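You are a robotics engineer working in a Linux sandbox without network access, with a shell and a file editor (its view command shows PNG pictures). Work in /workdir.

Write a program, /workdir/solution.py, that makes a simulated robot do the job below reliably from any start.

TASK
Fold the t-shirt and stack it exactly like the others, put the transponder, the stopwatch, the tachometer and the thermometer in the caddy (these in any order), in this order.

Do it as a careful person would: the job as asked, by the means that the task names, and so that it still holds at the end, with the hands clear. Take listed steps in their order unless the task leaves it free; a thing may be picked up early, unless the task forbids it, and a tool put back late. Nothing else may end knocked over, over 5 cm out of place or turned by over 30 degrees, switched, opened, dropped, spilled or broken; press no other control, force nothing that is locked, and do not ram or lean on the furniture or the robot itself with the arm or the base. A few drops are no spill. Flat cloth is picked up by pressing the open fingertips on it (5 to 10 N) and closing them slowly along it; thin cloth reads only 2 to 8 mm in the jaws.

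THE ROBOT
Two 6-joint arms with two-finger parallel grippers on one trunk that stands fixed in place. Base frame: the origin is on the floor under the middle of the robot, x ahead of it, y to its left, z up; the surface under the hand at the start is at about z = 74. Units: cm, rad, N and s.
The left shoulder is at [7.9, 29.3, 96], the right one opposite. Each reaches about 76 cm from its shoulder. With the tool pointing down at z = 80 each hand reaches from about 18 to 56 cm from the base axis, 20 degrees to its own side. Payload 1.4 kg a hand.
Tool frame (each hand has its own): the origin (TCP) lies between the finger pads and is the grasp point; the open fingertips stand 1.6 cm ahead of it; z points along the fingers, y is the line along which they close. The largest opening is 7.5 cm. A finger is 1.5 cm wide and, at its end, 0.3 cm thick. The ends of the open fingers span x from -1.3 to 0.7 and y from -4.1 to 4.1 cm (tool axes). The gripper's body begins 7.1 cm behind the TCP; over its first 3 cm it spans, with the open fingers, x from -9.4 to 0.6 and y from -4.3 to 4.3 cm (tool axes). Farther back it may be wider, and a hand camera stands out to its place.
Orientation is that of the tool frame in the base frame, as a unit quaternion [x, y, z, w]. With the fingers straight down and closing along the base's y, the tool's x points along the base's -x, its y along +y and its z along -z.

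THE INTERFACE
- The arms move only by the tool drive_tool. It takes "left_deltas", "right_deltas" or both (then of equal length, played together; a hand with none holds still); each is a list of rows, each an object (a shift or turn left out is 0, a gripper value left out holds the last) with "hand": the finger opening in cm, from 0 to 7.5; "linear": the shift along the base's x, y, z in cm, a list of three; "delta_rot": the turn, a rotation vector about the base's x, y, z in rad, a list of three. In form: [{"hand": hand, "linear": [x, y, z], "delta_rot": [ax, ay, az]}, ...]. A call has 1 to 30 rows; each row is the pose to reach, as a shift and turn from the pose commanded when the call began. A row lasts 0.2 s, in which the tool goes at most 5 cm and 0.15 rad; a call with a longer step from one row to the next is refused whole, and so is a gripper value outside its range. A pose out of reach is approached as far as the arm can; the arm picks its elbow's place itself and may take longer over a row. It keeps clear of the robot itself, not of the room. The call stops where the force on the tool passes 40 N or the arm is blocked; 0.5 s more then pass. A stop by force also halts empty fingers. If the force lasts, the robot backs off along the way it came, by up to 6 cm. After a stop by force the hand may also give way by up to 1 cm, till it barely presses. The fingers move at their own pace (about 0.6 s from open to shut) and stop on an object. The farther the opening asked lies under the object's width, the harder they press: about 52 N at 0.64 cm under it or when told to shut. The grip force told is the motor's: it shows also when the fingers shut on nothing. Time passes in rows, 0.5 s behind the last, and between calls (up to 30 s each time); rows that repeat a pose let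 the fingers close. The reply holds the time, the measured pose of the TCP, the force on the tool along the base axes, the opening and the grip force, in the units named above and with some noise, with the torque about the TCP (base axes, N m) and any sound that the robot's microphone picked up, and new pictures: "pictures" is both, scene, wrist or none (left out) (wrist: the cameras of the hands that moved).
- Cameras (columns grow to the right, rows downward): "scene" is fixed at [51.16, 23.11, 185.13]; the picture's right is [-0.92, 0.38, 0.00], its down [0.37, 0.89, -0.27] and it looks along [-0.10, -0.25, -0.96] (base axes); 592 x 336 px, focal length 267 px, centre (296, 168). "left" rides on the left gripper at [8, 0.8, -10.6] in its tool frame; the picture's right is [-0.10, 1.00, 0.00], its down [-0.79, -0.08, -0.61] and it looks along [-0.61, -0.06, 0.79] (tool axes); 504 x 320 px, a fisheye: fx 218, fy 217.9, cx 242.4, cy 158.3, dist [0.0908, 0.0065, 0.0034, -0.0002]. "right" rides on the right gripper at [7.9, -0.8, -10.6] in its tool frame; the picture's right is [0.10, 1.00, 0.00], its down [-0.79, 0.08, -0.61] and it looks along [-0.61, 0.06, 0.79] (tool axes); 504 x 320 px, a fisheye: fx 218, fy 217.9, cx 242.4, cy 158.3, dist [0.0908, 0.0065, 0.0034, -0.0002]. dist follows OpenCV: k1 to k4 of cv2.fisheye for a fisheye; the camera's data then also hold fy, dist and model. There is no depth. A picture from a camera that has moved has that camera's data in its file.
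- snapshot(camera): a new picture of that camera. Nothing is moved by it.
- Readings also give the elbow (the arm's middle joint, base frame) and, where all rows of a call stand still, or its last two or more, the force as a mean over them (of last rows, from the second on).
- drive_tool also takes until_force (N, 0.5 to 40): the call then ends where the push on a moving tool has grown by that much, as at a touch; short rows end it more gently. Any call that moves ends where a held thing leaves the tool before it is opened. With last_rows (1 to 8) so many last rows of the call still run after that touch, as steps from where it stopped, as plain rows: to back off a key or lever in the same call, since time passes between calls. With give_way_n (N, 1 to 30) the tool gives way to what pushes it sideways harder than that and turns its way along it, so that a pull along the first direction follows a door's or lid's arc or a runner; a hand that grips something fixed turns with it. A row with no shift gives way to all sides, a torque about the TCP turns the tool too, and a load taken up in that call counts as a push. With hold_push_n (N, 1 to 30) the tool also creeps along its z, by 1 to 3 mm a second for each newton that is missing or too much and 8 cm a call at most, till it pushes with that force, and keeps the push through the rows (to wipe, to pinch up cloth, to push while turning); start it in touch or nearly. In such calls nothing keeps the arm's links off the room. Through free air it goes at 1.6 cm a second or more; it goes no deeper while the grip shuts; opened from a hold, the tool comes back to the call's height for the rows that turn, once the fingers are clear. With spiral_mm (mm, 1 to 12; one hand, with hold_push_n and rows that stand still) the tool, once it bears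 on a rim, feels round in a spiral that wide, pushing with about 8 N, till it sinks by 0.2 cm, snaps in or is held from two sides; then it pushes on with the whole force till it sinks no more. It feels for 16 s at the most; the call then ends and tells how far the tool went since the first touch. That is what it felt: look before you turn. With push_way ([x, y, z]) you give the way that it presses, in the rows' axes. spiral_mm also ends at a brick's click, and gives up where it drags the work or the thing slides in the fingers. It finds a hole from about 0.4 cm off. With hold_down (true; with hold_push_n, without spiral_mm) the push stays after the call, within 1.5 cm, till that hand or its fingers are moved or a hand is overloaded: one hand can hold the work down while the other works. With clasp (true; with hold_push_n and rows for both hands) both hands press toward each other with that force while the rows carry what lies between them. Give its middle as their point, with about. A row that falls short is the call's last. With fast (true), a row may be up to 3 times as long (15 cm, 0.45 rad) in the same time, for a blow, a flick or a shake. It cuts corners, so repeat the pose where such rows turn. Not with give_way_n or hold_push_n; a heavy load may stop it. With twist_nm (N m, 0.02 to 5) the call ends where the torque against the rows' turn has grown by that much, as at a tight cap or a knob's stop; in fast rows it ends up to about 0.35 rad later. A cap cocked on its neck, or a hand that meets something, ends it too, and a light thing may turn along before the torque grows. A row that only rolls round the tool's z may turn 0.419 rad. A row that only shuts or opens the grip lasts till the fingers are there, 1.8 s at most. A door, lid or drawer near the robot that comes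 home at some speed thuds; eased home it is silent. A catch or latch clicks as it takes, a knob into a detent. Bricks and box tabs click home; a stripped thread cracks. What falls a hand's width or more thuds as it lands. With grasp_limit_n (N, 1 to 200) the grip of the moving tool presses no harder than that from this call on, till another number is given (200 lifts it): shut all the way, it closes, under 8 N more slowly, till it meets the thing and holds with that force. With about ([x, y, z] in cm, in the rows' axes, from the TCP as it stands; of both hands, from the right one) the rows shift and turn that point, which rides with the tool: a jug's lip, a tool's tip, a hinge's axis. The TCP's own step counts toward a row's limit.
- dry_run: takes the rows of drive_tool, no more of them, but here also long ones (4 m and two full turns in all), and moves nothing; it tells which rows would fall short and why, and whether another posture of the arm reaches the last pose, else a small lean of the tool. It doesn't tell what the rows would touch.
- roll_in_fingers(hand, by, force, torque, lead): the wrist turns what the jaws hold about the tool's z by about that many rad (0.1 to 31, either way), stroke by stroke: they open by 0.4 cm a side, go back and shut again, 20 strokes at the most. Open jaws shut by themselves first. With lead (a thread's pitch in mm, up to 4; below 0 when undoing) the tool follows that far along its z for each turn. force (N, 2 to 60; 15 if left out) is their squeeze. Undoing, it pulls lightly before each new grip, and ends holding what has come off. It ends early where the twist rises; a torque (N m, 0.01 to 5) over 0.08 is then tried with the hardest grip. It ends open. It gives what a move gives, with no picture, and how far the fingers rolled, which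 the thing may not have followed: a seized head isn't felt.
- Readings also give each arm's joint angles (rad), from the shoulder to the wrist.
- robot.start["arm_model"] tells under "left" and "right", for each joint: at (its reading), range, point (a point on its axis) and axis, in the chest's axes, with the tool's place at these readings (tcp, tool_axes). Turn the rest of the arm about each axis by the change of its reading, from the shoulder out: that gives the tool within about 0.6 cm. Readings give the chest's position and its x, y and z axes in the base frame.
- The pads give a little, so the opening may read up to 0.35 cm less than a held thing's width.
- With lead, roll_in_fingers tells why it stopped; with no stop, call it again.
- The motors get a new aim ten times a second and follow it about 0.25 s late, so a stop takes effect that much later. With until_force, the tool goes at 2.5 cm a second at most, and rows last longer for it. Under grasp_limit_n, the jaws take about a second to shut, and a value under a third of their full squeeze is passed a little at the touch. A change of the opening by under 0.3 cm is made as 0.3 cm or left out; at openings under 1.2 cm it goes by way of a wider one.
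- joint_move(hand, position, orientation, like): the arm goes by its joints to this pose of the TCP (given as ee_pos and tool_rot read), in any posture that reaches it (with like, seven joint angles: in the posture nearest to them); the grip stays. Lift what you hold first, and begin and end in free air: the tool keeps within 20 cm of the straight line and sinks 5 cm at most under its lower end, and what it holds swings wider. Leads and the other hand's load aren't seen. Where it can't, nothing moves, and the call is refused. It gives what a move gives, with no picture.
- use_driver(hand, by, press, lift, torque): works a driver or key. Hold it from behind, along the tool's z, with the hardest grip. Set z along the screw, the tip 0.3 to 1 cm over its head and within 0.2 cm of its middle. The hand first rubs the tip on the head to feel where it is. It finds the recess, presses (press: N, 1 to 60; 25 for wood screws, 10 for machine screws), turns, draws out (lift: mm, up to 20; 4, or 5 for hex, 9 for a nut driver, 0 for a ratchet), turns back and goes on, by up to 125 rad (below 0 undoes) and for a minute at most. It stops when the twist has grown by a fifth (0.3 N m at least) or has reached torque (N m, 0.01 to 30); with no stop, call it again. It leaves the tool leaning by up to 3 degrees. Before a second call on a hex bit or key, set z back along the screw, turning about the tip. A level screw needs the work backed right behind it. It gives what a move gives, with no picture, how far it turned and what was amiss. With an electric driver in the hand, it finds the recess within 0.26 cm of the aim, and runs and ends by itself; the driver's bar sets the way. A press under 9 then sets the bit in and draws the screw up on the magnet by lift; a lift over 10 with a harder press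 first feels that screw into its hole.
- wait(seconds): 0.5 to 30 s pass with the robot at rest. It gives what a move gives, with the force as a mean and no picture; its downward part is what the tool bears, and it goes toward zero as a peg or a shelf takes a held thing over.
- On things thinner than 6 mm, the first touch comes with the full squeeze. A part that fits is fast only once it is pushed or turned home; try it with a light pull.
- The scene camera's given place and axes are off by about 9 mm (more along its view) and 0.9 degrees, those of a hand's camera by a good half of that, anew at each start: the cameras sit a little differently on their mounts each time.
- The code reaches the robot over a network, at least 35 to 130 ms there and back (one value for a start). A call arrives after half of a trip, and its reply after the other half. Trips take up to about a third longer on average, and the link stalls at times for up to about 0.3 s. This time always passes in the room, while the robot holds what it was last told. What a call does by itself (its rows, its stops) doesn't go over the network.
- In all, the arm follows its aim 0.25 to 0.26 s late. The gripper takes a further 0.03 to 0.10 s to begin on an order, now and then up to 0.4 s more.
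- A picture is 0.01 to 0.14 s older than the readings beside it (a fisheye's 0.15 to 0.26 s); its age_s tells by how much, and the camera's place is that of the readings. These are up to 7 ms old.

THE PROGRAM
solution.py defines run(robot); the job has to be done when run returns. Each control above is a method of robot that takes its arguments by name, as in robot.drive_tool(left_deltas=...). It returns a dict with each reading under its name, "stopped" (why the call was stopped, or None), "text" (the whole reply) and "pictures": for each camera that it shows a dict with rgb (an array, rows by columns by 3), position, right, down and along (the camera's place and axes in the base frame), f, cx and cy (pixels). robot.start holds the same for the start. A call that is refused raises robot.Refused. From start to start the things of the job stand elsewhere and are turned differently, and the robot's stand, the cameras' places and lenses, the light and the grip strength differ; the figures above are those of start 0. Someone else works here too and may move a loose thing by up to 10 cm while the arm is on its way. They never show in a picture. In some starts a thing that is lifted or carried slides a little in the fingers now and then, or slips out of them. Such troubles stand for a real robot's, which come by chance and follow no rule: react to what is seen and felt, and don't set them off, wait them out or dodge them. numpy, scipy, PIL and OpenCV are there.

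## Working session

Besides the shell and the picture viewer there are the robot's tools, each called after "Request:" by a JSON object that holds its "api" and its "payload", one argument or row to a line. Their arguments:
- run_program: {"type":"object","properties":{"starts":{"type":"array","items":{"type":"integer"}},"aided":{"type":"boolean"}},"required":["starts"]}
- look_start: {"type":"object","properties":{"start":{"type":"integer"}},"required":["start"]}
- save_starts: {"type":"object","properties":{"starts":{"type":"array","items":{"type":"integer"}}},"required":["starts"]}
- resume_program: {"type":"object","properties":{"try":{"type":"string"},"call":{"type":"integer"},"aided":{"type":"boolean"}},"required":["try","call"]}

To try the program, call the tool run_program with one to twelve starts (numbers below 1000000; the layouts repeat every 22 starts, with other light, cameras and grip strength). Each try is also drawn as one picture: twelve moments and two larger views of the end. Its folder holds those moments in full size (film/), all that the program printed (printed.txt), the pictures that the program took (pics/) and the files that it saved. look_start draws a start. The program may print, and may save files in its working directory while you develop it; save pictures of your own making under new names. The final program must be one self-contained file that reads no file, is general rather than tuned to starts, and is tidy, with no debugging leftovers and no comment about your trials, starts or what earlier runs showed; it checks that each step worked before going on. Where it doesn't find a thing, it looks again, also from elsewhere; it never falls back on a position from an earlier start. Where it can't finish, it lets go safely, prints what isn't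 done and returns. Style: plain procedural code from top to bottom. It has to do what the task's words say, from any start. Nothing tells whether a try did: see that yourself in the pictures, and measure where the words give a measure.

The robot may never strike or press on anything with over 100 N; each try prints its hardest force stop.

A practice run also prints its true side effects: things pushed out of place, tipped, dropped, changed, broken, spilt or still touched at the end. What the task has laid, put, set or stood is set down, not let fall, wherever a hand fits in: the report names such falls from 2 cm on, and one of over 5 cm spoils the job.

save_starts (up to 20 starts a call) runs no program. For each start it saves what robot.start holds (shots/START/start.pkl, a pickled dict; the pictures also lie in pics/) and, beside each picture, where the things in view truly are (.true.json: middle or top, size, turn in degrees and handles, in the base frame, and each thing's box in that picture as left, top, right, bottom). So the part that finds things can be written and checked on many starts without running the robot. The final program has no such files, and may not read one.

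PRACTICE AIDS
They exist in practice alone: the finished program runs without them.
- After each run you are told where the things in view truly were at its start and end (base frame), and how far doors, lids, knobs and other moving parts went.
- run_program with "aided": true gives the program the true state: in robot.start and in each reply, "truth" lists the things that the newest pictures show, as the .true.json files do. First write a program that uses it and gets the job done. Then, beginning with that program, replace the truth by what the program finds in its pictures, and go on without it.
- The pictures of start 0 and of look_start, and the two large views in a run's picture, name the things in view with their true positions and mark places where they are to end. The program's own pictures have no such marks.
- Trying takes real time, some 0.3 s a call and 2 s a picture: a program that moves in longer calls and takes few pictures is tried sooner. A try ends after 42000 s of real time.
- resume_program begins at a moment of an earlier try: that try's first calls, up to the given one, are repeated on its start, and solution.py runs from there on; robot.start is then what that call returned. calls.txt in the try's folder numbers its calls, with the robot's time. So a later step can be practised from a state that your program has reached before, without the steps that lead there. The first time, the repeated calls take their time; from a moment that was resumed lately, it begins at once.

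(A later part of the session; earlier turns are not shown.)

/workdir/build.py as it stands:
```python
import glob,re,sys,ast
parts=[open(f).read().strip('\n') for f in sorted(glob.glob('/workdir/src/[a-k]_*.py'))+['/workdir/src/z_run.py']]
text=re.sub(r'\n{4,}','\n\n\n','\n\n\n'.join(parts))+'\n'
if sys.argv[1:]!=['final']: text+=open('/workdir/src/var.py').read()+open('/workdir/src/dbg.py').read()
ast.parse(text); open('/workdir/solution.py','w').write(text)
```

```bash
cd /workdir && ls && cat build.sh && wc -l src/*.py solution.py && awk 'length>120{print FILENAME": "FNR": "length}' src/*.py solution.py
```

```text
a1.py
a2.py
a3.py
a4.py
a5.py
b1.py
b2.py
b3.py
b4.py
b5.py
b6.py
build.py
build.sh
cal1.py
cal2.py
cal3.py
cal4.py
cal5.py
cal6.py
ds.py
ds2.py
e1.py
e2.py
ed1.py
ed2.py
ed3.py
ed4.py
ed5.py
ed6.py
ed7.py
ed8.py
ev.py
exp_dry.py
fake.py
fitballs.py
fitballs2.py
g2.py
gapchk.py
lay.py
lg.sh
mont.py
mt.py
n1.py
n10.py
n11.py
n12.py
n13.py
n14.py
n15.py
n16.py
n17.py
n2.py
n3.py
n4.py
n5.py
n6.py
n7.py
n8.py
n9.py
old
ortho.py
pics
pinchstat.py
q1.py
q10.py
q11.py
q12.py
q13.py
q14.py
q15.py
q16.py
q17.py
q18.py
q19.py
q2.py
q20.py
q3.py
q4.py
q5.py
q6.py
q7.py
q8.py
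q9.py
r1.py
rd.py
replay.py
res.py
rod.py
runs
seq.py
sheet.py
shots
si.py
solution.py
src
st.py
start0
sub.py
summ.py
sv.py
sv2.py
t10.py
t4.py
t5.py
t6.py
t7.py
t8.py
t9.py
tpl.py
v
view1.py
view2.py
view3.py
view4.py
view5.py
view6.py
view7.py
view8.py
view9.py
x1.py
x2.py
x3.py
y1.py
y2.py
y3.py
y4.py
y5.py
y6.py
y7.py
y8.py
y9.py
z1.py
z10.py
z11.py
z12.py
z13.py
z2.py
z3.py
z4.py
z5.py
z6.py
z7.py
z8.py
z9.py
python3 /workdir/build.py $1
   166 src/a_arm.py
   251 src/b_move.py
   105 src/c_cam.py
   116 src/d_cal.py
    75 src/dbg.py
   127 src/e_shape.py
   147 src/f_room.py
   123 src/g_pinch.py
   276 src/h_spread.py
   214 src/i_fold.py
   246 src/k_items.py
    11 src/var.py
    19 src/z_run.py
  1785 solution.py
  3661 total
src/dbg.py: 18: 242
src/dbg.py: 19: 156
src/dbg.py: 23: 171
src/dbg.py: 27: 238
src/dbg.py: 28: 188
src/dbg.py: 32: 149
src/dbg.py: 35: 159
src/dbg.py: 38: 148
src/dbg.py: 50: 154
src/dbg.py: 51: 308
src/dbg.py: 57: 142
src/dbg.py: 60: 184
src/dbg.py: 61: 223
src/dbg.py: 64: 135
src/dbg.py: 65: 145
src/dbg.py: 69: 177
src/i_fold.py: 187: 121
src/var.py: 5: 143
solution.py: 1494: 121
```

```bash
cd /workdir && sed -n 1,430p solution.py
```

```text
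"""Folds the t-shirt, stacks it on the pile, and puts the four instruments in the caddy.

The cameras are first calibrated against each other on the things in view. The shirt is then hung up and laid down anew
until it lies flat and face up, its sides are folded under, and the strip is laid on the pile in two halves. Last, the
left hand carries the instruments into the caddy. The dict rig holds all that is known about the robot and the table.
A frame is (x, y, angle) on the table; a pose is the TCP's position and the tool's axes. Lengths are in cm.
"""
import itertools
import re

import numpy as np
import cv2
from scipy import ndimage, optimize, spatial
from scipy.spatial.transform import Rotation

TABLE = 74.0
SIDES = ("left", "right")
SIGN = {"left": 1.0, "right": -1.0}
OTHER = {"left": "right", "right": "left"}
UP = np.array([0.0, 0.0, 1.0])

# ---------------------------------------------------------------- arm geometry

ARM_BASE = {"left": np.array([6.0, 30.0, 96.0]), "right": np.array([6.0, -30.0, 96.0])}
UPPER_ARM, FOREARM, FOREARM_BEND, WRIST_LINK = 26.4, 25.23, 0.2402, 7.4
TOOL_OFFSET = np.array([4.39, 0.0, 16.64])
JOINT_LOW = np.array([-2.5, -1.53, 0.42, -1.535, -1.53, -2.059])
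JOINT_HIGH = np.array([2.5, 2.05, 3.05, 1.535, 1.53, 2.059])
ROLL_LIMIT = 1.96


def unit(v):
    v = np.asarray(v, float)
    return v / max(np.linalg.norm(v), 1e-9)


def turn(vector):
    return cv2.Rodrigues(np.asarray(vector, float))[0]


def arm_chain(side, q):
    """Shoulder, elbow, wrist, wrist centre and TCP, and the tool's axes, for six joint angles."""
    out = np.array([np.cos(q[0]), np.sin(q[0]), 0.0])
    across = np.array([-out[1], out[0], 0.0])
    shoulder = ARM_BASE[side] + 2.0 * out
    elbow = shoulder + UPPER_ARM * (np.sin(q[1]) * out + np.cos(q[1]) * UP)
    bend = q[1] + q[2] - FOREARM_BEND
    wrist = elbow + FOREARM * (np.sin(bend) * out + np.cos(bend) * UP)
    pitch = q[1] + q[2] + q[3]
    link = np.sin(pitch) * out + np.cos(pitch) * UP
    centre = wrist + WRIST_LINK * link
    z = np.cos(q[4]) * link + np.sin(q[4]) * across
    x, y = np.cos(pitch) * out - np.sin(pitch) * UP, np.cos(q[4]) * across - np.sin(q[4]) * link
    axes = np.array([x, y, z]).T @ turn(q[5] * UP)
    return np.array([shoulder, elbow, wrist, centre, centre + axes @ TOOL_OFFSET]), axes


def joints_for(side, position, axes):
    """Joint angles for a tool pose and their margin to the limits (below 0: out of reach)."""
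    centre = position - axes @ TOOL_OFFSET - ARM_BASE[side]
    yaw = np.arctan2(centre[1], centre[0])
    out = np.array([np.cos(yaw), np.sin(yaw), 0.0])
    across = np.array([-out[1], out[0], 0.0])
    z = axes[:, 2]
    pitch = np.arctan2(z @ out, z[2]) % (2 * np.pi)
    r = centre @ out - 2.0 - WRIST_LINK * np.sin(pitch)
    h = centre[2] - WRIST_LINK * np.cos(pitch)
    cosine = (r * r + h * h - UPPER_ARM ** 2 - FOREARM ** 2) / (2 * UPPER_ARM * FOREARM)
    bend = np.arccos(np.clip(cosine, -1, 0.99))
    lean = np.arctan2(r, h) - np.arctan2(FOREARM * np.sin(bend), UPPER_ARM + FOREARM * np.cos(bend))
    x = np.cos(pitch) * out - np.sin(pitch) * UP
    roll = np.arctan2(-axes[:, 1] @ x, axes[:, 0] @ x)
    q = np.array([yaw, lean, bend + FOREARM_BEND - 7 * max(cosine - 0.99, 0), pitch - lean - bend - FOREARM_BEND,
                  np.arcsin(np.clip(z @ across, -1, 1)), roll])
    return q, min((q - JOINT_LOW).min(), (JOINT_HIGH - q).min())


def tool_axes(yaw=0.0, tilt=0.0, heading=None):
    """Fingers down, turned by yaw about the vertical, then leaned by tilt toward heading."""
    heading = yaw if heading is None else heading
    lean = turn(tilt * np.array([np.sin(heading), -np.cos(heading), 0.0]))
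    return lean @ turn(yaw * UP) @ np.diag([-1.0, 1.0, -1.0])


def bearing(side, point):
    return np.arctan2(point[1] - ARM_BASE[side][1], point[0] - ARM_BASE[side][0])


def wrapped(angle):
    return (angle + np.pi) % (2 * np.pi) - np.pi


def level(angle):
    return np.array([np.cos(angle), np.sin(angle), 0.0])


def angle_of(vector):
    return np.arctan2(vector[1], vector[0])


def leaned(side, position, axes, lean):
    """The tool's axes leaned away from the shoulder and rolled into the wrist's range, and their margin."""
    axes = turn(lean * level(bearing(side, position) - np.pi / 2)) @ axes
    q, margin = joints_for(side, position, axes)
    for _ in range(3):
        if abs(q[5]) > ROLL_LIMIT + 0.02:
            axes = axes @ turn((np.sign(q[5]) * ROLL_LIMIT - q[5]) * UP)
            q, margin = joints_for(side, position, axes)
    return axes, margin


def within_reach(side, position, axes, margin=0.04, most=2.2):
    """The pose, with the fingers leaned only as far as the arm's reach demands."""
    position = np.asarray(position, float)
    for lean in sorted(0.12 * np.arange(-6, most / 0.12), key=abs):
        if leaned(side, position, axes, lean)[1] >= margin:
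            for step in np.sign(lean) * np.array([0.06, 0.03, 0.015]) if lean else ():
                if leaned(side, position, axes, lean - step)[1] >= margin:
                    lean -= step
            return position, leaned(side, position, axes, lean)[0]
    return position, axes


def pose_at(side, position, yaw=None, tilt=0.0):
    heading = bearing(side, position)
    return within_reach(side, position, tool_axes(heading if yaw is None else yaw, tilt, heading))


# Balls that cover an arm: link (upper arm, forearm, wrist, hand), place across and along the link, and radius.
BALLS = np.array([(0, 0, 26.6 * t, 5.5) for t in np.linspace(0, 1, 7)]
                 + [(1, 3.3 - 2 * t, 6.8 + 18.6 * t, 4.2) for t in np.linspace(0, 1, 5)]
                 + [(2, 0, 6.3, 4.2), (2, 6.3, 6.6, 3.5), (3, -0.6, -0.2, 1.6), (3, -2, -5.5, 3.9), (3, -5, -8, 4.6),
                    (3, -4, -13, 3.2), (3, 2.7, -12.9, 1.1), (3, 7.9, -12, 1.9)])
LINKS, RADII = BALLS[:, 0].astype(int), BALLS[:, 3]


def arm_balls(side, pose):
    """Centres of the balls that cover the arm and its hand in this pose."""
    q = joints_for(side, *pose)[0]
    chain = arm_chain(side, q)[0]
    along = np.diff(chain[:4], axis=0) / [[UPPER_ARM], [FOREARM], [WRIST_LINK]]
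    across = along @ turn(np.pi / 2 * level(q[0] + np.pi / 2))
    return (np.vstack([chain[:3], pose[0]])[LINKS] + BALLS[:, 1:2] * np.vstack([across, pose[1][:, 0]])[LINKS]
            + BALLS[:, 2:3] * np.vstack([along, pose[1][:, 2]])[LINKS])


def arm_gaps(balls):
    """The distances between the balls of one arm and those of the other, less the doubt about forearms and wrists."""
    radii = RADII + np.array([0, 0.9, 0.4, 0])[LINKS]
    return (spatial.distance.cdist(balls["left"], balls["right"]) - radii[:, None] - radii).ravel()


def box_gaps(boxes, points):
    """Distances of points from upright boxes (x, y, angle, half length, half width, top); below 0 inside."""
    boxes, points = np.array(list(boxes)), np.asarray(points)[:, :, None]
    local = (points[:, 0] - boxes[:, 0] + 1j * (points[:, 1] - boxes[:, 1])) * np.exp(-1j * boxes[:, 2])
    beyond = np.array([np.abs(local.real) - boxes[:, 3], np.abs(local.imag) - boxes[:, 4], points[:, 2] - boxes[:, 5]])
    return (np.linalg.norm(np.maximum(beyond, 0), axis=0) + np.minimum(beyond.max(0), 0)).min(1)


def room_gaps(boxes, balls):
    """The gaps between an arm's balls and the boxes, its hand and the table, and its camera and its shoulder."""
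    return np.hstack([(box_gaps(boxes, balls) - RADII)[6:], (balls[:, 2] - RADII - TABLE)[-4:],
                      np.linalg.norm(balls[-1] - balls[0]) - 7.5])


# ---------------------------------------------------------------- moving

FINGERTIP = np.array([0.2, 0.0, 1.6])
FULL_REACH, ARM_CLEARANCE, ROOM_CLEARANCE = 77.0, 3.6, 1.5
JOINT_STIFFNESS = np.repeat([8000.0, 1000.0], 3)
EASY_ELBOW = 0.85
TOUCH_LEVEL = TABLE + 0.3


def measured(rig, side):
    reply = rig["reply"]
    return np.array(reply[side + "_ee_pos"], float), Rotation.from_quat(reply[side + "_tool_rot"]).as_matrix()


def tool_at(side, q):
    chain, axes = arm_chain(side, q)
    return chain[-1], axes


def true_tool(side, q, fix):
    """The tool's pose at these readings, with the calibrated errors of the joints and the arm's place allowed for."""
    position, axes = tool_at(side, q + fix[:6])
    return position + fix[12:], axes


def true_tip(rig, side):
    return fingertip(true_tool(side, joints_for(side, *measured(rig, side))[0], rig["fixes"][side]))


def aimed(rig, side, pose, force=0.0):
    """What to command so that the soft arm truly takes this pose and bears down there with that force."""
    tip = fingertip(pose) - rig["fixes"][side][12:]
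    q = joints_for(side, *tip_pose(tip, within_reach(side, *tip_pose(tip, pose[1]))[1]))[0]
    heights = np.array([fingertip(tool_at(side, q + step))[2] for step in 0.01 * np.eye(7, 6)])
    give = force * (heights[:6] - heights[6]) / 0.01 / JOINT_STIFFNESS
    return tool_at(side, np.clip(q - rig["fixes"][side][:6] - give, JOINT_LOW + 0.02, JOINT_HIGH - 0.02))


def opening(rig, side):
    return rig["reply"][side + "_finger_gap"]


def turn_between(a, b):
    return Rotation.from_matrix(b @ a.T).as_rotvec()


def angle_between(a, b):
    return np.linalg.norm(turn_between(a, b))


def leg(start, goals, step):
    """Poses that take the hands together along straight lines, at most step cm at a time."""
    ends = {s: (joints_for(s, *start[s])[0], joints_for(s, *goals[s])[0]) for s in goals}
    track = [goals]
    for _ in range(4):
        worst = max(max(np.linalg.norm(b[s][0] - a[s][0]) / step, angle_between(a[s][1], b[s][1]) / 0.145)
                    for a, b in zip([start] + track, track) for s in goals)
        if worst <= 1 or len(track) > 40:
            break
        count = min(int(np.ceil(len(track) * worst)), 2 * len(track) + 30)
        track = [{s: within_reach(s, (1 - t) * start[s][0] + t * goals[s][0], tool_at(s, a + t * (b - a))[1], 0.02, 0.7)
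                  for s, (a, b) in ends.items()} for t in np.arange(1, count) / count] + [goals]
    return track


def rows_to(rig, start, poses, caution, split=True):
    """The rows of one short step, with the hands leaned aside where they would meet the robot or a joint would end."""
    balls = {s: arm_balls(s, pose) for s, pose in {**rig["aim"], **poses}.items()}
    if arm_gaps(balls).min() < ARM_CLEARANCE + caution - 1 or any(
            joints_for(s, *poses[s])[1] < 0.01 + 0.03 * caution
            or angle_between(start[s][1], poses[s][1]) > 0.5
            or room_gaps([rig["boxes"]["plate"]], balls[s]).min() < 0.5 + caution
            or room_gaps([rig["boxes"]["bound"]], balls[s]).min() < -0.5 for s in poses):
        wishes = {s: (fingertip(poses[s]), poses[s][1]) for s in poses}
        poses = arranged(rig, wishes, start, even=3, caution=caution, leeway=0.3)[0]
    moves = {s: (poses[s][0] - start[s][0], turn_between(start[s][1], poses[s][1])) for s in poses}
    pace = np.clip(min((box_gaps([rig["boxes"]["bound"]], balls[s]) - RADII).min() for s in poses) / 5, 0.3, 1)
    count = int(max(max(np.linalg.norm(shift) / 4.95, np.linalg.norm(spin) / 0.148)
                    for shift, spin in moves.values()) / pace) + 1
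    rows = [start]
    for t in np.arange(1, count + 1) / count:
        row = {s: (start[s][0] + t * shift, turn(t * spin) @ start[s][1]) for s, (shift, spin) in moves.items()}
        rows += rows_to(rig, rows[-1], row, caution, False) if split and count > 1 else [row]
    return rows[1:]


def safe_rows(rig, steps, caution):
    """The rows, as poses and finger openings, that lead from the commanded poses through these steps."""
    rows, last = [(rig["aim"], {})], None
    for poses, hands in steps:
        start = rows[-1][0]
        rows += [(row, hands) for row in ([start] if poses is last else rows_to(rig, start, poses, caution))]
        last = poses
    return rows[1:]


def as_deltas(rig, rows):
    return {s + "_deltas": [dict({"hand": float(hands[s])} if s in hands else {},
                                 linear=(poses[s][0] - rig["aim"][s][0]).tolist(),
                                 delta_rot=turn_between(rig["aim"][s][1], poses[s][1]).tolist())
                            for poses, hands in rows] for s in rows[0][0]}


def stage(poses=None, hands=None, step=4.8, hold=0):
    """One part of a motion: poses to go to, finger openings, cm a row, and rows of rest behind it."""
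    return poses or {}, hands or {}, step, hold


def drive(rig, *stages, **options):
    """Plays the stages one after the other, going on where the arm merely lags. False if it met or lost something."""
    now = {s: rig["aim"][s] for s in SIDES if any(s in part[0] or s in part[1] for part in stages)}
    steps, caution = [], 0
    for poses, hands, step, hold in stages:
        for goals in leg(now, poses, step) if poses else []:
            now = {**now, **goals}
            steps.append((now, hands))
        steps += [(now, hands)] * (hold + (not poses))
    rows, hitches = safe_rows(rig, steps, caution), 0
    while rows:
        deltas = as_deltas(rig, rows[:30])
        try:
            if caution < 3 and "fall short" in rig["robot"].dry_run(**deltas)["text"]:
                caution += 1.5
                rows = safe_rows(rig, rows, caution)
                continue
            rig["reply"] = reply = rig["robot"].drive_tool(**deltas, **options)
        except rig["robot"].Refused:
            return False
        if not reply["stopped"] and "out of reach" not in reply["text"]:
            rig["aim"].update(rows[:30][-1][0])
            rows = rows[30:]
            continue
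        rig["aim"].update({s: measured(rig, s) for s in now})
        rig["aim unsure"], hitches = True, hitches + 1
        last = re.search(r"row (\d+)", reply["text"])
        if not last or hitches > 3 or re.search("on something|force on the tool|left the tool", reply["text"]):
            return False
        rows = safe_rows(rig, rows[int(last[1]) - bool(reply["stopped"]):], caution + 0.7 * hitches)
    return True


def shifted(rig, sides, shift):
    """The commanded poses of these hands, shifted."""
    return {s: within_reach(s, rig["aim"][s][0] + shift, rig["aim"][s][1]) for s in sides}


def tip_pose(point, axes):
    """The pose that puts the fingertips on this point."""
    return np.asarray(point, float) - axes @ FINGERTIP, axes


def fingertip(pose):
    return pose[0] + pose[1] @ FINGERTIP


def failed_before(rig, pose):
    """How much the grips that have failed at this place count against it, and twice as much against this very pose."""
    return sum(0.7 + 0.7 * (angle_between(axes, pose[1]) < 0.3)
               for position, axes in rig["failed grips"] if np.linalg.norm(position - pose[0]) < 2.5)


def yaw_of(axes):
    return angle_of(axes[:, 1]) - np.pi / 2


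def arranged(rig, wishes, seeds=None, even=0.0, square=1.0, caution=0.0, leeway=np.inf):
    """Poses with the fingertips on the wished points, turned as near to the wished axes as reach and room allow.

    even keeps both fingertips at one height, square keeps the way they close, and leeway limits the turn away from the
    seeds. Also gives what the compromise costs."""
    planning = leeway > 1
    if planning:
        seeds = {s: within_reach(s, *tip_pose(wishes[s][0], (seeds or wishes)[s][1])) for s in wishes}
    balls, margin = {s: arm_balls(s, rig["aim"][s]) for s in SIDES}, 0.12 + 0.02 * caution

    def poses_at(x):
        return {s: tip_pose(wishes[s][0], turn(spin) @ seeds[s][1]) for s, spin in zip(wishes, x.reshape(-1, 3))}

    def strain(x):
        parts = [0.15 * x]
        for s, pose in poses_at(x).items():
            balls[s], off = arm_balls(s, pose), pose[1] - wishes[s][1]
            q = joints_for(s, pose[0] - planning * rig["fixes"][s][12:], pose[1])[0]
            parts += [square * off[:, 1], off[:, 2], 15 * (q - np.clip(q, JOINT_LOW + margin, JOINT_HIGH - margin)),
                      [even * off[2, 1], 2 * planning * max(EASY_ELBOW - q[2], 0)],
                      1.5 * np.maximum(ROOM_CLEARANCE + caution - room_gaps(rig["boxes"].values(), balls[s]), 0)]
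        return np.concatenate(parts + [1.5 * np.maximum(ARM_CLEARANCE + caution - arm_gaps(balls), 0)])

    best = optimize.least_squares(strain, np.full(3 * len(wishes), 0.05), bounds=(-leeway, leeway), ftol=0.003,
                                  max_nfev=25)
    return poses_at(best.x), best.cost


def way_through(rig, path, steps):
    """Stages that take the fingertips through wished points and axes, at so many cm a row."""
    poses, stages = rig["aim"], []
    for wishes, step in zip(path, np.broadcast_to(steps, len(path))):
        beyond = {s: max(np.linalg.norm(wishes[s][0] - ARM_BASE[s]) - FULL_REACH, 0) for s in wishes}
        poses = arranged(rig, {s: (point - beyond[s] * unit(point - ARM_BASE[s]), axes)
                               for s, (point, axes) in wishes.items()}, poses)[0]
        stages.append(stage({s: aimed(rig, s, pose) for s, pose in poses.items()}, step=step))
    return stages


def glide(rig, path, steps=4.0):
    return drive(rig, *way_through(rig, path, steps))


def free_way(rig, goals, hands=None, hold=0):
    """Stages that take empty hands to these poses: together if they keep clear so, else one after the other."""
    def clearance(order):
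        now, gaps = dict(rig["aim"]), [ARM_CLEARANCE - 0.7]
        for part in order:
            for row in leg(now, part, 4.8):
                now = {**now, **row}
                gaps.append(arm_gaps({s: arm_balls(s, now[s]) for s in SIDES}).min())
        return min(gaps)

    order = [goals]
    if len(goals) > 1 and clearance(order) < ARM_CLEARANCE - 0.7:
        order = max([order] + [[{s: goals[s]}, {OTHER[s]: goals[OTHER[s]]}] for s in SIDES], key=clearance)
    return [stage(part, hands) for part in order[:-1]] + [stage(order[-1], hands, hold=hold)]


def part_hands(rig):
    """Moves the hands straight up and apart, one after the other."""
    balls = {s: arm_balls(s, measured(rig, s)) for s in SIDES}
    left, right = divmod(arm_gaps(balls).argmin(), len(BALLS))
    for s in SIDES:
        way = SIGN[s] * unit(balls["left"][left] - balls["right"][right]) + UP
        rows = [{"linear": (k * way).tolist()} for k in (1, 2, 3, 4)]
        rig["reply"] = rig["robot"].drive_tool(**{s + "_deltas": rows})
        rig["aim"][s], rig["aim unsure"] = measured(rig, s), True


def withdraw(rig, goals, hands=None):
    """Takes the empty hands up and to poses in free air; after a stop, their readings there tell what is commanded."""
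    for _ in range(3):
        low = [s for s in goals if measured(rig, s)[0][2] < TABLE + 9]
        if low:
            drive(rig, stage(shifted(rig, low, 9 * UP), step=2.5))
        if drive(rig, *free_way(rig, goals, hands)):
            if rig.pop("aim unsure", False):
                rig["aim"] = {s: measured(rig, s) for s in SIDES}
            return
        part_hands(rig)


# ---------------------------------------------------------------- cameras


def camera_axes(picture):
    return np.column_stack([picture["right"], picture["down"], picture["along"]])


def fisheye_radius(picture, angle):
    k, s = picture["dist"], angle * angle
    return angle * (1 + s * (k[0] + s * (k[1] + s * (k[2] + s * k[3]))))


def project(picture, points):
    """Pixels (column, row) of points of the base frame."""
    p = (np.asarray(points, float) - picture["position"]) @ camera_axes(picture)
    if "dist" in picture:
```

```bash
cd /workdir && sed -n 430,930p solution.py
```

```text
    if "dist" in picture:
        r = np.maximum(np.hypot(p[..., 0], p[..., 1]), 1e-9)
        scale = fisheye_radius(picture, np.arctan2(r, p[..., 2])) / r
    else:
        scale = 1 / np.maximum(p[..., 2], 1e-6)
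    focal = np.array([picture["f"], picture.get("fy", picture["f"])])
    return p[..., :2] * scale[..., None] * focal + [picture["cx"], picture["cy"]]


def rays(picture, pixels):
    """Unit directions in the base frame of pixels (column, row)."""
    focal = np.array([picture["f"], picture.get("fy", picture["f"])])
    p = (np.asarray(pixels, float) - [picture["cx"], picture["cy"]]) / focal
    r = np.maximum(np.linalg.norm(p, axis=-1, keepdims=True), 1e-9)
    if "dist" in picture:
        angles = np.linspace(0, 1.7, 400)
        angle = np.interp(r, fisheye_radius(picture, angles), angles)
    else:
        angle = np.arctan(r)
    return np.concatenate([p / r * np.sin(angle), np.cos(angle)], -1) @ camera_axes(picture).T


def on_level(picture, pixels, z):
    """Where the rays of these pixels meet the level z."""
    d = rays(picture, pixels)
    return picture["position"] + d * ((z - picture["position"][2]) / np.minimum(d[..., 2:], -1e-3))


def sample(image, pixels):
    pixels = np.asarray(pixels, np.float32)
    return cv2.remap(image, pixels[..., 0], pixels[..., 1], cv2.INTER_LINEAR)


def moved_camera(picture, fix):
    """The picture with its camera shifted by fix[:3] and turned by fix[3:]."""
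    axes = turn(fix[3:]) @ camera_axes(picture)
    return dict(picture, position=picture["position"] + fix[:3],
                right=axes[:, 0], down=axes[:, 1], along=axes[:, 2])


# ---------------------------------------------------------------- colours

# name: hue, hue tolerance (OpenCV units), least saturation
COLOURS = {"transponder": (177, 6, 110), "stopwatch": (25, 6, 110), "tachometer": (111, 9, 120),
           "thermometer": (74, 20, 60), "cloth": (10.5, 6.5, 125), "basket": (103, 10, 60)}
INSTRUMENTS = ("transponder", "stopwatch", "tachometer", "thermometer")


def balanced(picture):
    """The picture's colours scaled so that its large grey surfaces are a neutral 160."""
    rgb = picture["rgb"].astype(np.float32)
    some = rgb[::4, ::4].reshape(-1, 3)
    grey = some[some.min(1) > 0.6 * some.max(1)]
    grey = grey[grey.sum(1) >= np.median(grey.sum(1))]
    return rgb * np.float32(160 / np.maximum(np.median(grey, 0), 1))


def colour_mask(rgb, name):
    hue, tolerance, saturation = COLOURS[name]
    hsv = cv2.cvtColor(rgb, cv2.COLOR_RGB2HSV)
    return ((np.abs((hsv[..., 0] / 2 - hue + 90) % 180 - 90) <= tolerance)
            & (hsv[..., 1] * 255 > saturation) & (hsv[..., 1] * hsv[..., 2] > 20))


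def disc(radius):
    size = 2 * int(round(radius)) + 1
    return cv2.getStructuringElement(cv2.MORPH_ELLIPSE, (size, size))


def morph(mask, operation, radius):
    return cv2.morphologyEx(mask.astype(np.uint8), operation, disc(radius)) > 0


def patches(mask, least=1):
    """The connected parts of a mask, largest first."""
    count, labels, stats, _ = cv2.connectedComponentsWithStats(mask.astype(np.uint8))
    order = sorted(range(1, count), key=lambda i: -stats[i, cv2.CC_STAT_AREA])
    return [labels == i for i in order[:12] if stats[i, cv2.CC_STAT_AREA] >= least]


def pixels_of(mask):
    return np.argwhere(mask)[:, ::-1].astype(np.float32)


def hull_centre(points):
    moments = cv2.moments(cv2.convexHull(np.asarray(points, np.float32)))
    if moments["m00"] < 1e-6:
        return np.mean(points, 0)
    return np.array([moments["m10"], moments["m01"]]) / moments["m00"]


# ---------------------------------------------------------------- finding things and calibrating the cameras

MARK_HEIGHT = {"transponder": 0.9, "stopwatch": 0.9, "tachometer": 1.0, "thermometer": 0.9, "print": 4.0}
MARK_AREA = {"transponder": (5, 30), "stopwatch": (9, 45), "tachometer": (9, 50), "thermometer": (7, 45),
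             "print": (35, 110)}
SHUT_TIP = np.array([0.6, 0.0, 1.6])


def on_table(point):
    return 14 < point[0] < 86 and -58 < point[1] < 70


def find_mark(picture, name, near=None, reach=14.0):
    """The outline, in the base frame, of an instrument or of the pile's print if it shows whole, else None."""
    rgb = balanced(picture)
    if name == "print":
        cloth = colour_mask(rgb, "cloth")
        mask = ndimage.binary_fill_holes(cloth) & ~cloth & (rgb.min(2) > 70)
    else:
        mask = morph(colour_mask(rgb, name), cv2.MORPH_CLOSE, max(150 / (picture["position"][2] - TABLE), 2))
    hidden = np.zeros(mask.shape, bool)
    if "dist" in picture:
        dark = patches(morph(cv2.blur(rgb, (3, 3)).max(2) < 62, cv2.MORPH_OPEN, 2), 500)
        hidden = morph(sum((patch for patch in dark if patch[-40:].any()), hidden), cv2.MORPH_DILATE, 4)
        hidden[:118] = False
    hidden[:2] = hidden[-2:] = hidden[:, :2] = hidden[:, -2:] = True
    background = np.any([np.ptp(rgb, axis=2) < 10 + 0.2 * rgb.max(2)]
                        + [colour_mask(rgb, other) for other in INSTRUMENTS if other != name], axis=0)
    for patch in patches(mask, 15):
        outline = on_level(picture, pixels_of(patch), TABLE + MARK_HEIGHT[name])[:, :2].astype(np.float32)
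        centre, area = hull_centre(outline), cv2.contourArea(cv2.convexHull(outline))
        around = morph(patch, cv2.MORPH_DILATE, 5) & ~morph(patch, cv2.MORPH_DILATE, 3)
        alone = name == "print" or background[around].mean() > 0.7
        if (MARK_AREA[name][0] < area < MARK_AREA[name][1] and on_table(centre) and alone and not hidden[patch].any()
                and (near is None or np.linalg.norm(centre - near[:2]) < reach)):
            return cv2.convexHull(outline)[:, 0]
    return None


def mark_place(name, outline):
    return np.append(hull_centre(outline), TABLE + MARK_HEIGHT[name])


def shut_tip_pixel(picture):
    """Where the shut fingers end in their own camera's picture."""
    window = cv2.GaussianBlur(balanced(picture).max(2), (0, 0), 1)[105:185, 215:270]
    fingers = patches(window < 0.5 * np.median(window[-8:, 15:40]) + 55)
    pixels = pixels_of(fingers[0]) if fingers else np.array([[27.0, 27.0]])
    return pixels[pixels[:, 1] < pixels[:, 1].min() + 2].mean(0) + [215, 105]


def corrected(picture, fix):
    """The picture with its camera where the calibration puts it."""
    if "side" not in picture:
        return moved_camera(picture, fix)
    (read, read_axes), (position, axes) = picture["tool"], true_tool(picture["side"], picture["joints"], fix)
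    camera = axes @ turn(fix[9:12]) @ read_axes.T @ camera_axes(picture)
    return dict(picture, position=position + axes @ ((picture["position"] - read) @ read_axes + fix[6:9]),
                right=camera[:, 0], down=camera[:, 1], along=camera[:, 2])


def calibrate(pictures, marks):
    """Errors of the scene camera's place and of each arm's joints and camera that make all pictures agree."""
    names, sightings = list(marks), []
    for picture in pictures:
        seen = {name: find_mark(picture, name, marks[name]) for name in names}
        seen = {names.index(name): mark_place(name, outline) for name, outline in seen.items() if outline is not None}
        if seen:
            sightings.append((picture, list(seen), project(picture, list(seen.values()))))
    own = {s: [picture for picture in pictures if picture.get("side") == s] for s in SIDES}
    tips = {s: np.median([shut_tip_pixel(picture) for picture in own[s]], 0) for s in SIDES}
    places = np.array([marks[name] for name in names])

    def split(x):
        return {"scene": x[:6], "left": x[6:21], "right": x[21:36]}

    def misfit(x, tolerance):
        fixes, points = split(x), places + np.pad(x[36:].reshape(-1, 2), ((0, 0), (0, 1)))
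        parts = [x[:3] / 0.7, x[3:6] / 0.01]
        for picture, which, pixels in sightings:
            error = project(corrected(picture, fixes[picture.get("side", "scene")]), points[which]) - pixels
            parts.append(tolerance * np.arcsinh(error.ravel() / (1.5 if "side" in picture else 0.5) / tolerance))
        for s in SIDES:
            position, axes = true_tool(s, own[s][0]["joints"], fixes[s])
            parts += [(project(corrected(own[s][0], fixes[s]), position + axes @ SHUT_TIP) - tips[s]) / 1.5,
                      fixes[s] / np.repeat([0.03, 0.05, 0.3, 0.006, 2], 3)]
            parts += [(true_tool(s, picture["joints"], fixes[s])[0] - picture["tool"][0]) / 0.4 for picture in own[s]]
        return np.concatenate(parts)

    x = np.zeros(36 + 2 * len(names))
    for tolerance in (5, 1):
        x = optimize.least_squares(misfit, x, args=(tolerance,), x_scale="jac", max_nfev=20).x
    return split(x)


def settle(rig, side):
    """Waits till the soft arm has stopped swinging."""
    for _ in range(6):
        position, axes = measured(rig, side)
        rig["reply"] = rig["robot"].wait(seconds=0.5)
        now = measured(rig, side)
        if np.linalg.norm(now[0] - position) < 0.1 and angle_between(axes, now[1]) < 0.006:
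            return


def raw_picture(rig, camera):
    if camera == "scene":
        return rig["robot"].snapshot(camera=camera)["pictures"][camera]
    settle(rig, camera)
    picture, tool = rig["robot"].snapshot(camera=camera)["pictures"][camera], measured(rig, camera)
    return dict(picture, side=camera, tool=tool, joints=joints_for(camera, *tool)[0])


def take_picture(rig, camera):
    return corrected(raw_picture(rig, camera), rig["fixes"][camera])


# ---------------------------------------------------------------- the shirt's shape

CELL = 0.25
COMPLEX = np.array([1, 1j])
NECK_SEEN = 0.16
PLAN = np.stack(np.meshgrid(np.arange(12, 88, CELL), np.arange(-62, 62, CELL)), -1)
# The flat shirt: across from its middle line, and up from its hem.
HEM_CORNER, ARMPIT, CUFF_BOTTOM, CUFF_TOP = np.array([[15.9, 0], [17.5, 28], [21.3, 27.7], [26.4, 36]])
SHOULDER, NECK_SIDE, NECK, PRINT_MIDDLE = np.array([[15.5, 42.7], [5.6, 47], [0, 45.7], [0, 29]])
HALF_SHIRT = np.array([HEM_CORNER, ARMPIT, CUFF_BOTTOM, CUFF_TOP, SHOULDER, NECK_SIDE, [2.4, 45.9]])
SHIRT = np.vstack([[0, 0], HALF_SHIRT, NECK, HALF_SHIRT[::-1] * [-1, 1]])
HALF_DOUBLED = np.array([HEM_CORNER, ARMPIT, [22, 29.5], [23, 38], [18, 38], [14, 35]])
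DOUBLED = [np.minimum(SHIRT, [np.inf, 33]), np.vstack([HALF_DOUBLED, HALF_DOUBLED[::-1] * [-1, 1]])]


def plan_view(picture, z):
    """The picture's colours on the cells of the plan, taken to lie at the height z."""
    return sample(balanced(picture), project(picture, np.dstack([PLAN, np.full(PLAN.shape[:2], z)])))


def cells(points):
    return np.clip(np.round((np.asarray(points)[..., :2] - PLAN[0, 0]) / CELL).astype(np.int32),
                   0, np.array(PLAN.shape[1::-1], np.int32) - 1)


def value_at(image, points):
    index = cells(points)
    return image[index[..., 1], index[..., 0]]


def covered(polygon):
    return cv2.fillPoly(np.zeros(PLAN.shape[:2], np.uint8), [cells(polygon)], 1) > 0


def area_of(mask):
    return mask.sum() * CELL ** 2


def rim(polygon, spacing=0.5):
    """Evenly spaced points round a counterclockwise polygon, and their outward normals."""
    closed = np.vstack([polygon, polygon[:1]])
    run = np.append(0, np.cumsum(np.linalg.norm(np.diff(closed, axis=0), axis=1)))
    points = np.column_stack([np.interp(np.arange(0, run[-1], spacing), run, closed[:, i]) for i in (0, 1)])
    along = ndimage.gaussian_filter1d(points, 0.6 / spacing, axis=0, order=1, mode="wrap")
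    return points, along[:, ::-1] * [1, -1] / np.maximum(np.linalg.norm(along, axis=1, keepdims=True), 1e-9)


SHIRT_RIM = rim(SHIRT)


def outline_of(mask):
    """The outer edge of a mask of the plan, counterclockwise."""
    contour = max(cv2.findContours(mask.astype(np.uint8), cv2.RETR_EXTERNAL, cv2.CHAIN_APPROX_NONE)[0], key=len)
    return ndimage.gaussian_filter1d(PLAN[0, 0] + CELL * contour[::-1, 0], 1.0, axis=0, mode="wrap")


def placed(frame, points):
    """Points given in a frame (x, y, angle), in the base frame."""
    return np.asarray(points, float) @ turn(frame[2] * UP)[:2, :2].T + frame[:2]


def seen_from(frame, points):
    return (np.asarray(points, float)[..., :2] - frame[:2]) @ turn(frame[2] * UP)[:2, :2]


def refined(model, edge, frame, widths):
    """The frame moved till the model's rim lies on the edge, and how well each point of the rim agrees."""
    frame, tree = np.array(frame, float), spatial.cKDTree(np.hstack([edge[0], 2 * edge[1]]))
    for width in widths:
        points, normals = placed(frame, model[0]), placed(frame * [0, 0, 1], model[1])
        distance, nearest = tree.query(np.hstack([points, 2 * normals]))
        weight, arm = np.exp(-0.5 * (distance / width) ** 2), points - frame[:2]
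        slope = np.column_stack([normals, arm[:, 0] * normals[:, 1] - arm[:, 1] * normals[:, 0]])
        frame += np.linalg.solve((slope.T * weight) @ slope + np.diag([0.1, 0.1, 10]),
                                 (slope.T * weight) @ ((edge[0][nearest] - points) * normals).sum(1))
    return frame, weight


def fit_stretch(mask, centre, radius, frame=None):
    """Finds the shirt's rim round centre on the cloth's edge, about where the frame has it.

    Gives the frame of the shirt as that stretch shows it, and how badly it fits."""
    (points, normals), part = rim(outline_of(mask)), np.linalg.norm(SHIRT_RIM[0] - centre, axis=1) < radius
    index = (np.arange(len(points))[:, None] + np.flatnonzero(part)) % len(points)
    turns = (normals @ COMPLEX)[index] / (SHIRT_RIM[1][part] @ COMPLEX)
    angles, middles, middle = np.angle(turns.mean(1)), points[index].mean(1), SHIRT_RIM[0][part].mean(0)
    misfits = wrapped(np.angle(turns) - angles[:, None]).std(1)
    if frame is not None:
        misfits += (0.015 * np.maximum(np.linalg.norm(middles - placed(frame, middle), axis=1) - 4, 0)
                    + 0.3 * np.maximum(np.abs(wrapped(angles - frame[2])) - 0.3, 0))
    best = misfits.argmin()
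    return np.append(middles[best] - placed([0, 0, angles[best]], middle), angles[best]), misfits[best]


def likely_frames(model, edge, angles):
    """The frames, at these angles, that put most of the model's rim on parts of the edge that run the same way."""
    guesses = []
    for angle in angles:
        points, normals = (placed([0, 0, angle], part[::3]) for part in model)
        i, j = np.nonzero(normals @ edge[1].T > 0.94)
        origins = np.clip(np.round((edge[0][j] - points[i]) / 1.5).astype(int) + 90, 0, 199)
        votes = cv2.blur(np.bincount(origins @ [200, 1], minlength=40000).reshape(200, 200).astype(np.float32), (3, 3))
        for _ in range(2):
            x, y = np.unravel_index(votes.argmax(), votes.shape)
            guesses.append((votes[x, y], 1.5 * (x - 90), 1.5 * (y - 90), angle))
            votes[max(x - 4, 0):x + 5, max(y - 4, 0):y + 5] = 0
    return [guess[1:] for guess in sorted(guesses)[-30:]]


def match_shirt(mask, angle):
    """The frame in which the shirt, flat or with its shoulders doubled over, best explains the cloth's edge.

    Also gives how well it does. angle tells how the shirt was laid, or is None."""
    edge, (neck, misfit), fits = rim(outline_of(mask)), fit_stretch(mask, NECK, 12), []
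    angle = neck[2] if misfit < NECK_SEEN else angle
    angles = np.arange(0, 2 * np.pi, 0.1) if angle is None else angle + np.arange(-0.4, 0.45, 0.1)
    for shape in [SHIRT] if misfit < NECK_SEEN else [SHIRT] + DOUBLED:
        model = rim(shape)
        for guess in likely_frames(model, edge, angles):
            frame, weight = refined(model, edge, guess, (3, 2, 1.5, 1.2, 1.2))
            inside = covered(placed(frame, shape))
            fits.append((frame, weight @ (1 + 0.6 * (model[0][:, 1] > ARMPIT[1] - 4)) / len(edge[0])
                         - area_of(mask & ~inside) / 600 - area_of(inside & ~mask) / 4000))
    return max(fits, key=lambda fit: fit[1])


# ---------------------------------------------------------------- surveying the table

PILE_HALF, PILE_TOP, PILE_SKEW = np.array([11.4, 10.3]), TABLE + 4.1, 0.035
CADDY_HALF, CADDY_TOP = np.array([8.0, 8.0]), TABLE + 3.5
BASKET_TOP = TABLE + 8.5
ROBOT_PLATE = (4.0, 0.0, 0.0, 13.5, 43.0, 89.0)
CORNERS = np.array([[1, -1], [1, 1], [-1, 1], [-1, -1]])


class GivenUp(Exception):
    """A part of the job cannot be done."""


def at_height(point, z):
    return np.array([point[0], point[1], z], float)


def footprint(picture, name, top):
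    """The cells on which something of this colour and height stands."""
    views = [plan_view(picture, z) for z in (TABLE + 0.6, top - 0.4)]
    if name == "dark":
        masks = [(rgb.max(2) < 72) & (rgb.max(2) > 0) & (np.ptp(rgb, axis=2) < 30) for rgb in views]
    else:
        masks = [colour_mask(rgb, name) for rgb in views]
    return np.logical_and(*(ndimage.binary_fill_holes(morph(mask, cv2.MORPH_CLOSE, 2)) for mask in masks))


def fit_rectangle(mask, half, centre):
    """The frame of a rectangle near centre whose sides lie on the mask's edge, and the share of them that do."""
    model, edge = rim(CORNERS * half), rim(outline_of(mask))
    frame, weight = max((refined(model, edge, [*centre[:2], angle], (4, 3, 2, 1.5, 1, 1)) for angle in (0, 0.5, -0.5)),
                        key=lambda fit: fit[1].sum() - abs(fit[0][2]))
    return frame, weight.mean()


def find_pile(picture, near):
    for patch in patches(morph(footprint(picture, "cloth", PILE_TOP), cv2.MORPH_OPEN, 6), 250 / CELL ** 2):
        if value_at(patch, near):
            frame, share = fit_rectangle(patch, PILE_HALF, near)
            if share > 0.45:
                return (*frame[:2], frame[2] + PILE_SKEW, *PILE_HALF, PILE_TOP)
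    return None


def find_caddy(picture):
    dark = footprint(picture, "dark", CADDY_TOP) & (PLAN[..., 0] > 18)
    fits = [fit_rectangle(morph(patch, cv2.MORPH_DILATE, 8) & dark, CADDY_HALF, PLAN[patch].mean(0))
            for patch in patches(morph(dark, cv2.MORPH_OPEN, 18), 120 / CELL ** 2)]
    frame, share = max(fits, key=lambda fit: fit[1], default=(None, 0))
    return (*frame, *CADDY_HALF, CADDY_TOP) if share > 0.55 else None


def box_round(points, top):
    centre, size, degrees = cv2.minAreaRect(np.asarray(points, np.float32))
    return (*centre, np.radians(degrees), size[0] / 2, size[1] / 2, top)


def overview(rig):
    """Draws both hands in before the chest, where they hide neither the pile nor the caddy."""
    withdraw(rig, {s: pose_at(s, [21, 14 * SIGN[s], 103], -0.5 * SIGN[s]) for s in SIDES}, {s: 0 for s in SIDES})


def find_marks(pictures, fixes):
    """Outlines of the instruments and the pile's print, each from the first picture that shows it whole."""
    marks = {}
    for picture, name in itertools.product(pictures, MARK_HEIGHT):
        if name not in marks:
            outline = find_mark(corrected(picture, fixes[picture.get("side", "scene")]), name)
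            if outline is not None:
                marks[name] = outline
    return marks


def survey(rig):
    """Calibrates the cameras against each other and finds the pile, the caddy and all that is in the way."""
    overview(rig)
    pictures = [raw_picture(rig, "scene"), rig["robot"].start["pictures"]["scene"]]
    places = {name: mark_place(name, outline) for name, outline in find_marks(pictures, rig["fixes"]).items()}
    instruments = [place for name, place in places.items() if name != "print"]
    targets = {"left": np.mean(instruments, 0) if instruments else ARM_BASE["left"] + [45, 0, 0],
               "right": places.get("print", ARM_BASE["right"] + [20, 0, 0])}
    views = {"left": ((-16, -4, 26, 0), (-1, -4, 13, 0), (-6, -8, 14, 0.6), (-18, -2, 24, 0.25)),
             "right": ((1, 0, 29, 0), (1, 3, 16, 0), (4, 5, 20, -1.2), (13, 22, 25, 1.1))}
    for i in range(4):
        drive(rig, *free_way(rig, {s: pose_at(s, at_height(targets[s], TABLE) + views[s][i][:3], views[s][i][3])
                                   for s in SIDES}))
        pictures += [raw_picture(rig, s) for s in SIDES]
    places = {name: mark_place(name, outline) for name, outline in find_marks(pictures, rig["fixes"]).items()}
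    if "print" not in places:
        raise GivenUp("the pile of folded shirts was not found")
    rig["fixes"] = calibrate(pictures, places)
    for name, outline in find_marks(pictures, rig["fixes"]).items():
        if name != "print":
            rig["boxes"][name] = box_round(outline, TABLE + 2)
    for picture in (corrected(p, rig["fixes"][p.get("side", "scene")]) for p in pictures):
        if "pile" not in rig["boxes"] and (box := find_pile(picture, places["print"] + [5.3, 0, 0])):
            rig["boxes"]["pile"] = box
        if "caddy" not in rig["boxes"] and (box := find_caddy(picture)):
            rig["boxes"]["caddy"] = box
        if "basket" not in rig["boxes"]:
            for patch in patches(morph(footprint(picture, "basket", BASKET_TOP), cv2.MORPH_OPEN, 6), 2500)[:1]:
                rig["boxes"]["basket"] = box_round(PLAN[morph(patch, cv2.MORPH_DILATE, 7)], BASKET_TOP + 2)
    if not {"pile", "caddy"} <= set(rig["boxes"]):
        raise GivenUp("the pile or the caddy was not found")
    outermost = max(placed(np.array(box), CORNERS * box[3:5])[:, 1].max()
                    for name, box in rig["boxes"].items() if name not in ("plate", "bound"))
    rig["boxes"]["bound"] = (50, max(outermost, rig["boxes"]["caddy"][1] + 17) + 20, 0, 60, 20, 200)
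    rig["middle"] = (rig["boxes"]["pile"][1] + PILE_HALF[1] + rig["boxes"]["caddy"][1] - CADDY_HALF[1]) / 2


def parked(rig, side):
    beside = rig["boxes"]["caddy"][1] + 4 if side == "left" else rig["boxes"]["pile"][1] - 2
    return pose_at(side, [22, beside, 101], 0)


def shirt_mask(rig, picture, height=0.5):
    """The cells that the loose shirt covers, and those of them that show its white print."""
    rgb, pile = plan_view(picture, TABLE + height), np.array(rig["boxes"]["pile"])
    cloth = colour_mask(rgb, "cloth") & (PLAN[..., 1] > pile[1])
    for z in (TABLE, PILE_TOP):
        corners = [at_height(corner, z) for corner in placed(pile, CORNERS * (PILE_HALF + 1))]
        cloth &= ~covered(on_level(picture, project(picture, corners), TABLE + height))
    found = patches(morph(cloth, cv2.MORPH_OPEN, 2), 60 / CELL ** 2)
    if not found:
        return None, None
    light, closed = rgb.min(2), morph(found[0], cv2.MORPH_CLOSE, 20)
    bare = (~morph(closed, cv2.MORPH_DILATE, 6) & (light > 110)).astype(np.float32)
    brighter = light * cv2.blur(bare, (45, 45)) > 1.07 * cv2.blur(light * bare, (45, 45))
    shirt = found[0] | morph(closed & brighter, cv2.MORPH_OPEN, 1)
    sealed = morph(shirt, cv2.MORPH_CLOSE, 4)
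    holes = ndimage.binary_fill_holes(sealed) & ~morph(found[0], cv2.MORPH_CLOSE, 4)
    near_print = morph(morph(holes, cv2.MORPH_OPEN, 2), cv2.MORPH_DILATE, 12)
    mask = ndimage.binary_fill_holes(found[0] | (sealed | holes) & near_print)
    return mask, mask & ~cloth & (light > 100)


def look_at_shirt(rig, height=0.5):
    """Parks the hands and looks at the loose shirt from above, or else with the hands' cameras."""
    withdraw(rig, {s: parked(rig, s) for s in SIDES})
    for camera in ("scene",) + SIDES:
        mask, white = shirt_mask(rig, take_picture(rig, camera), height)
        if mask is not None:
            return mask, white
    raise GivenUp("the shirt was not found")


# ---------------------------------------------------------------- pinching cloth

CLOTH_IN_JAWS = 0.08
NEAREST_X = 20.5
# Kinds of pinch: how far inside the edge one finger presses, the opening, how much lower the other is, and the force.
SHEET = {"bite": 2.8, "gap": 5.2, "dip": 0.3, "force": 6, "pace": 1.2}
HEAP = {"bite": 3.2, "gap": 5.8, "dip": 0.4, "force": 6, "pace": 1.2}
LAYERS = {"bite": 2.6, "gap": 5.4, "dip": 0.0, "force": 7, "pace": 0.75}


def things_on_table(rig):
    return [box for name, box in rig["boxes"].items() if name != "plate"]


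def table_gaps(rig, points):
    """How far points of the table are from the things that stand on it."""
    return box_gaps(things_on_table(rig), np.insert(np.asarray(points)[:, :2], 2, TABLE - 9, axis=1))


def edge_spot(rig, mask, target, kind, inward=None):
    """The point a bite inside the cloth's free edge where that is nearest to target, and the way inward there."""
```

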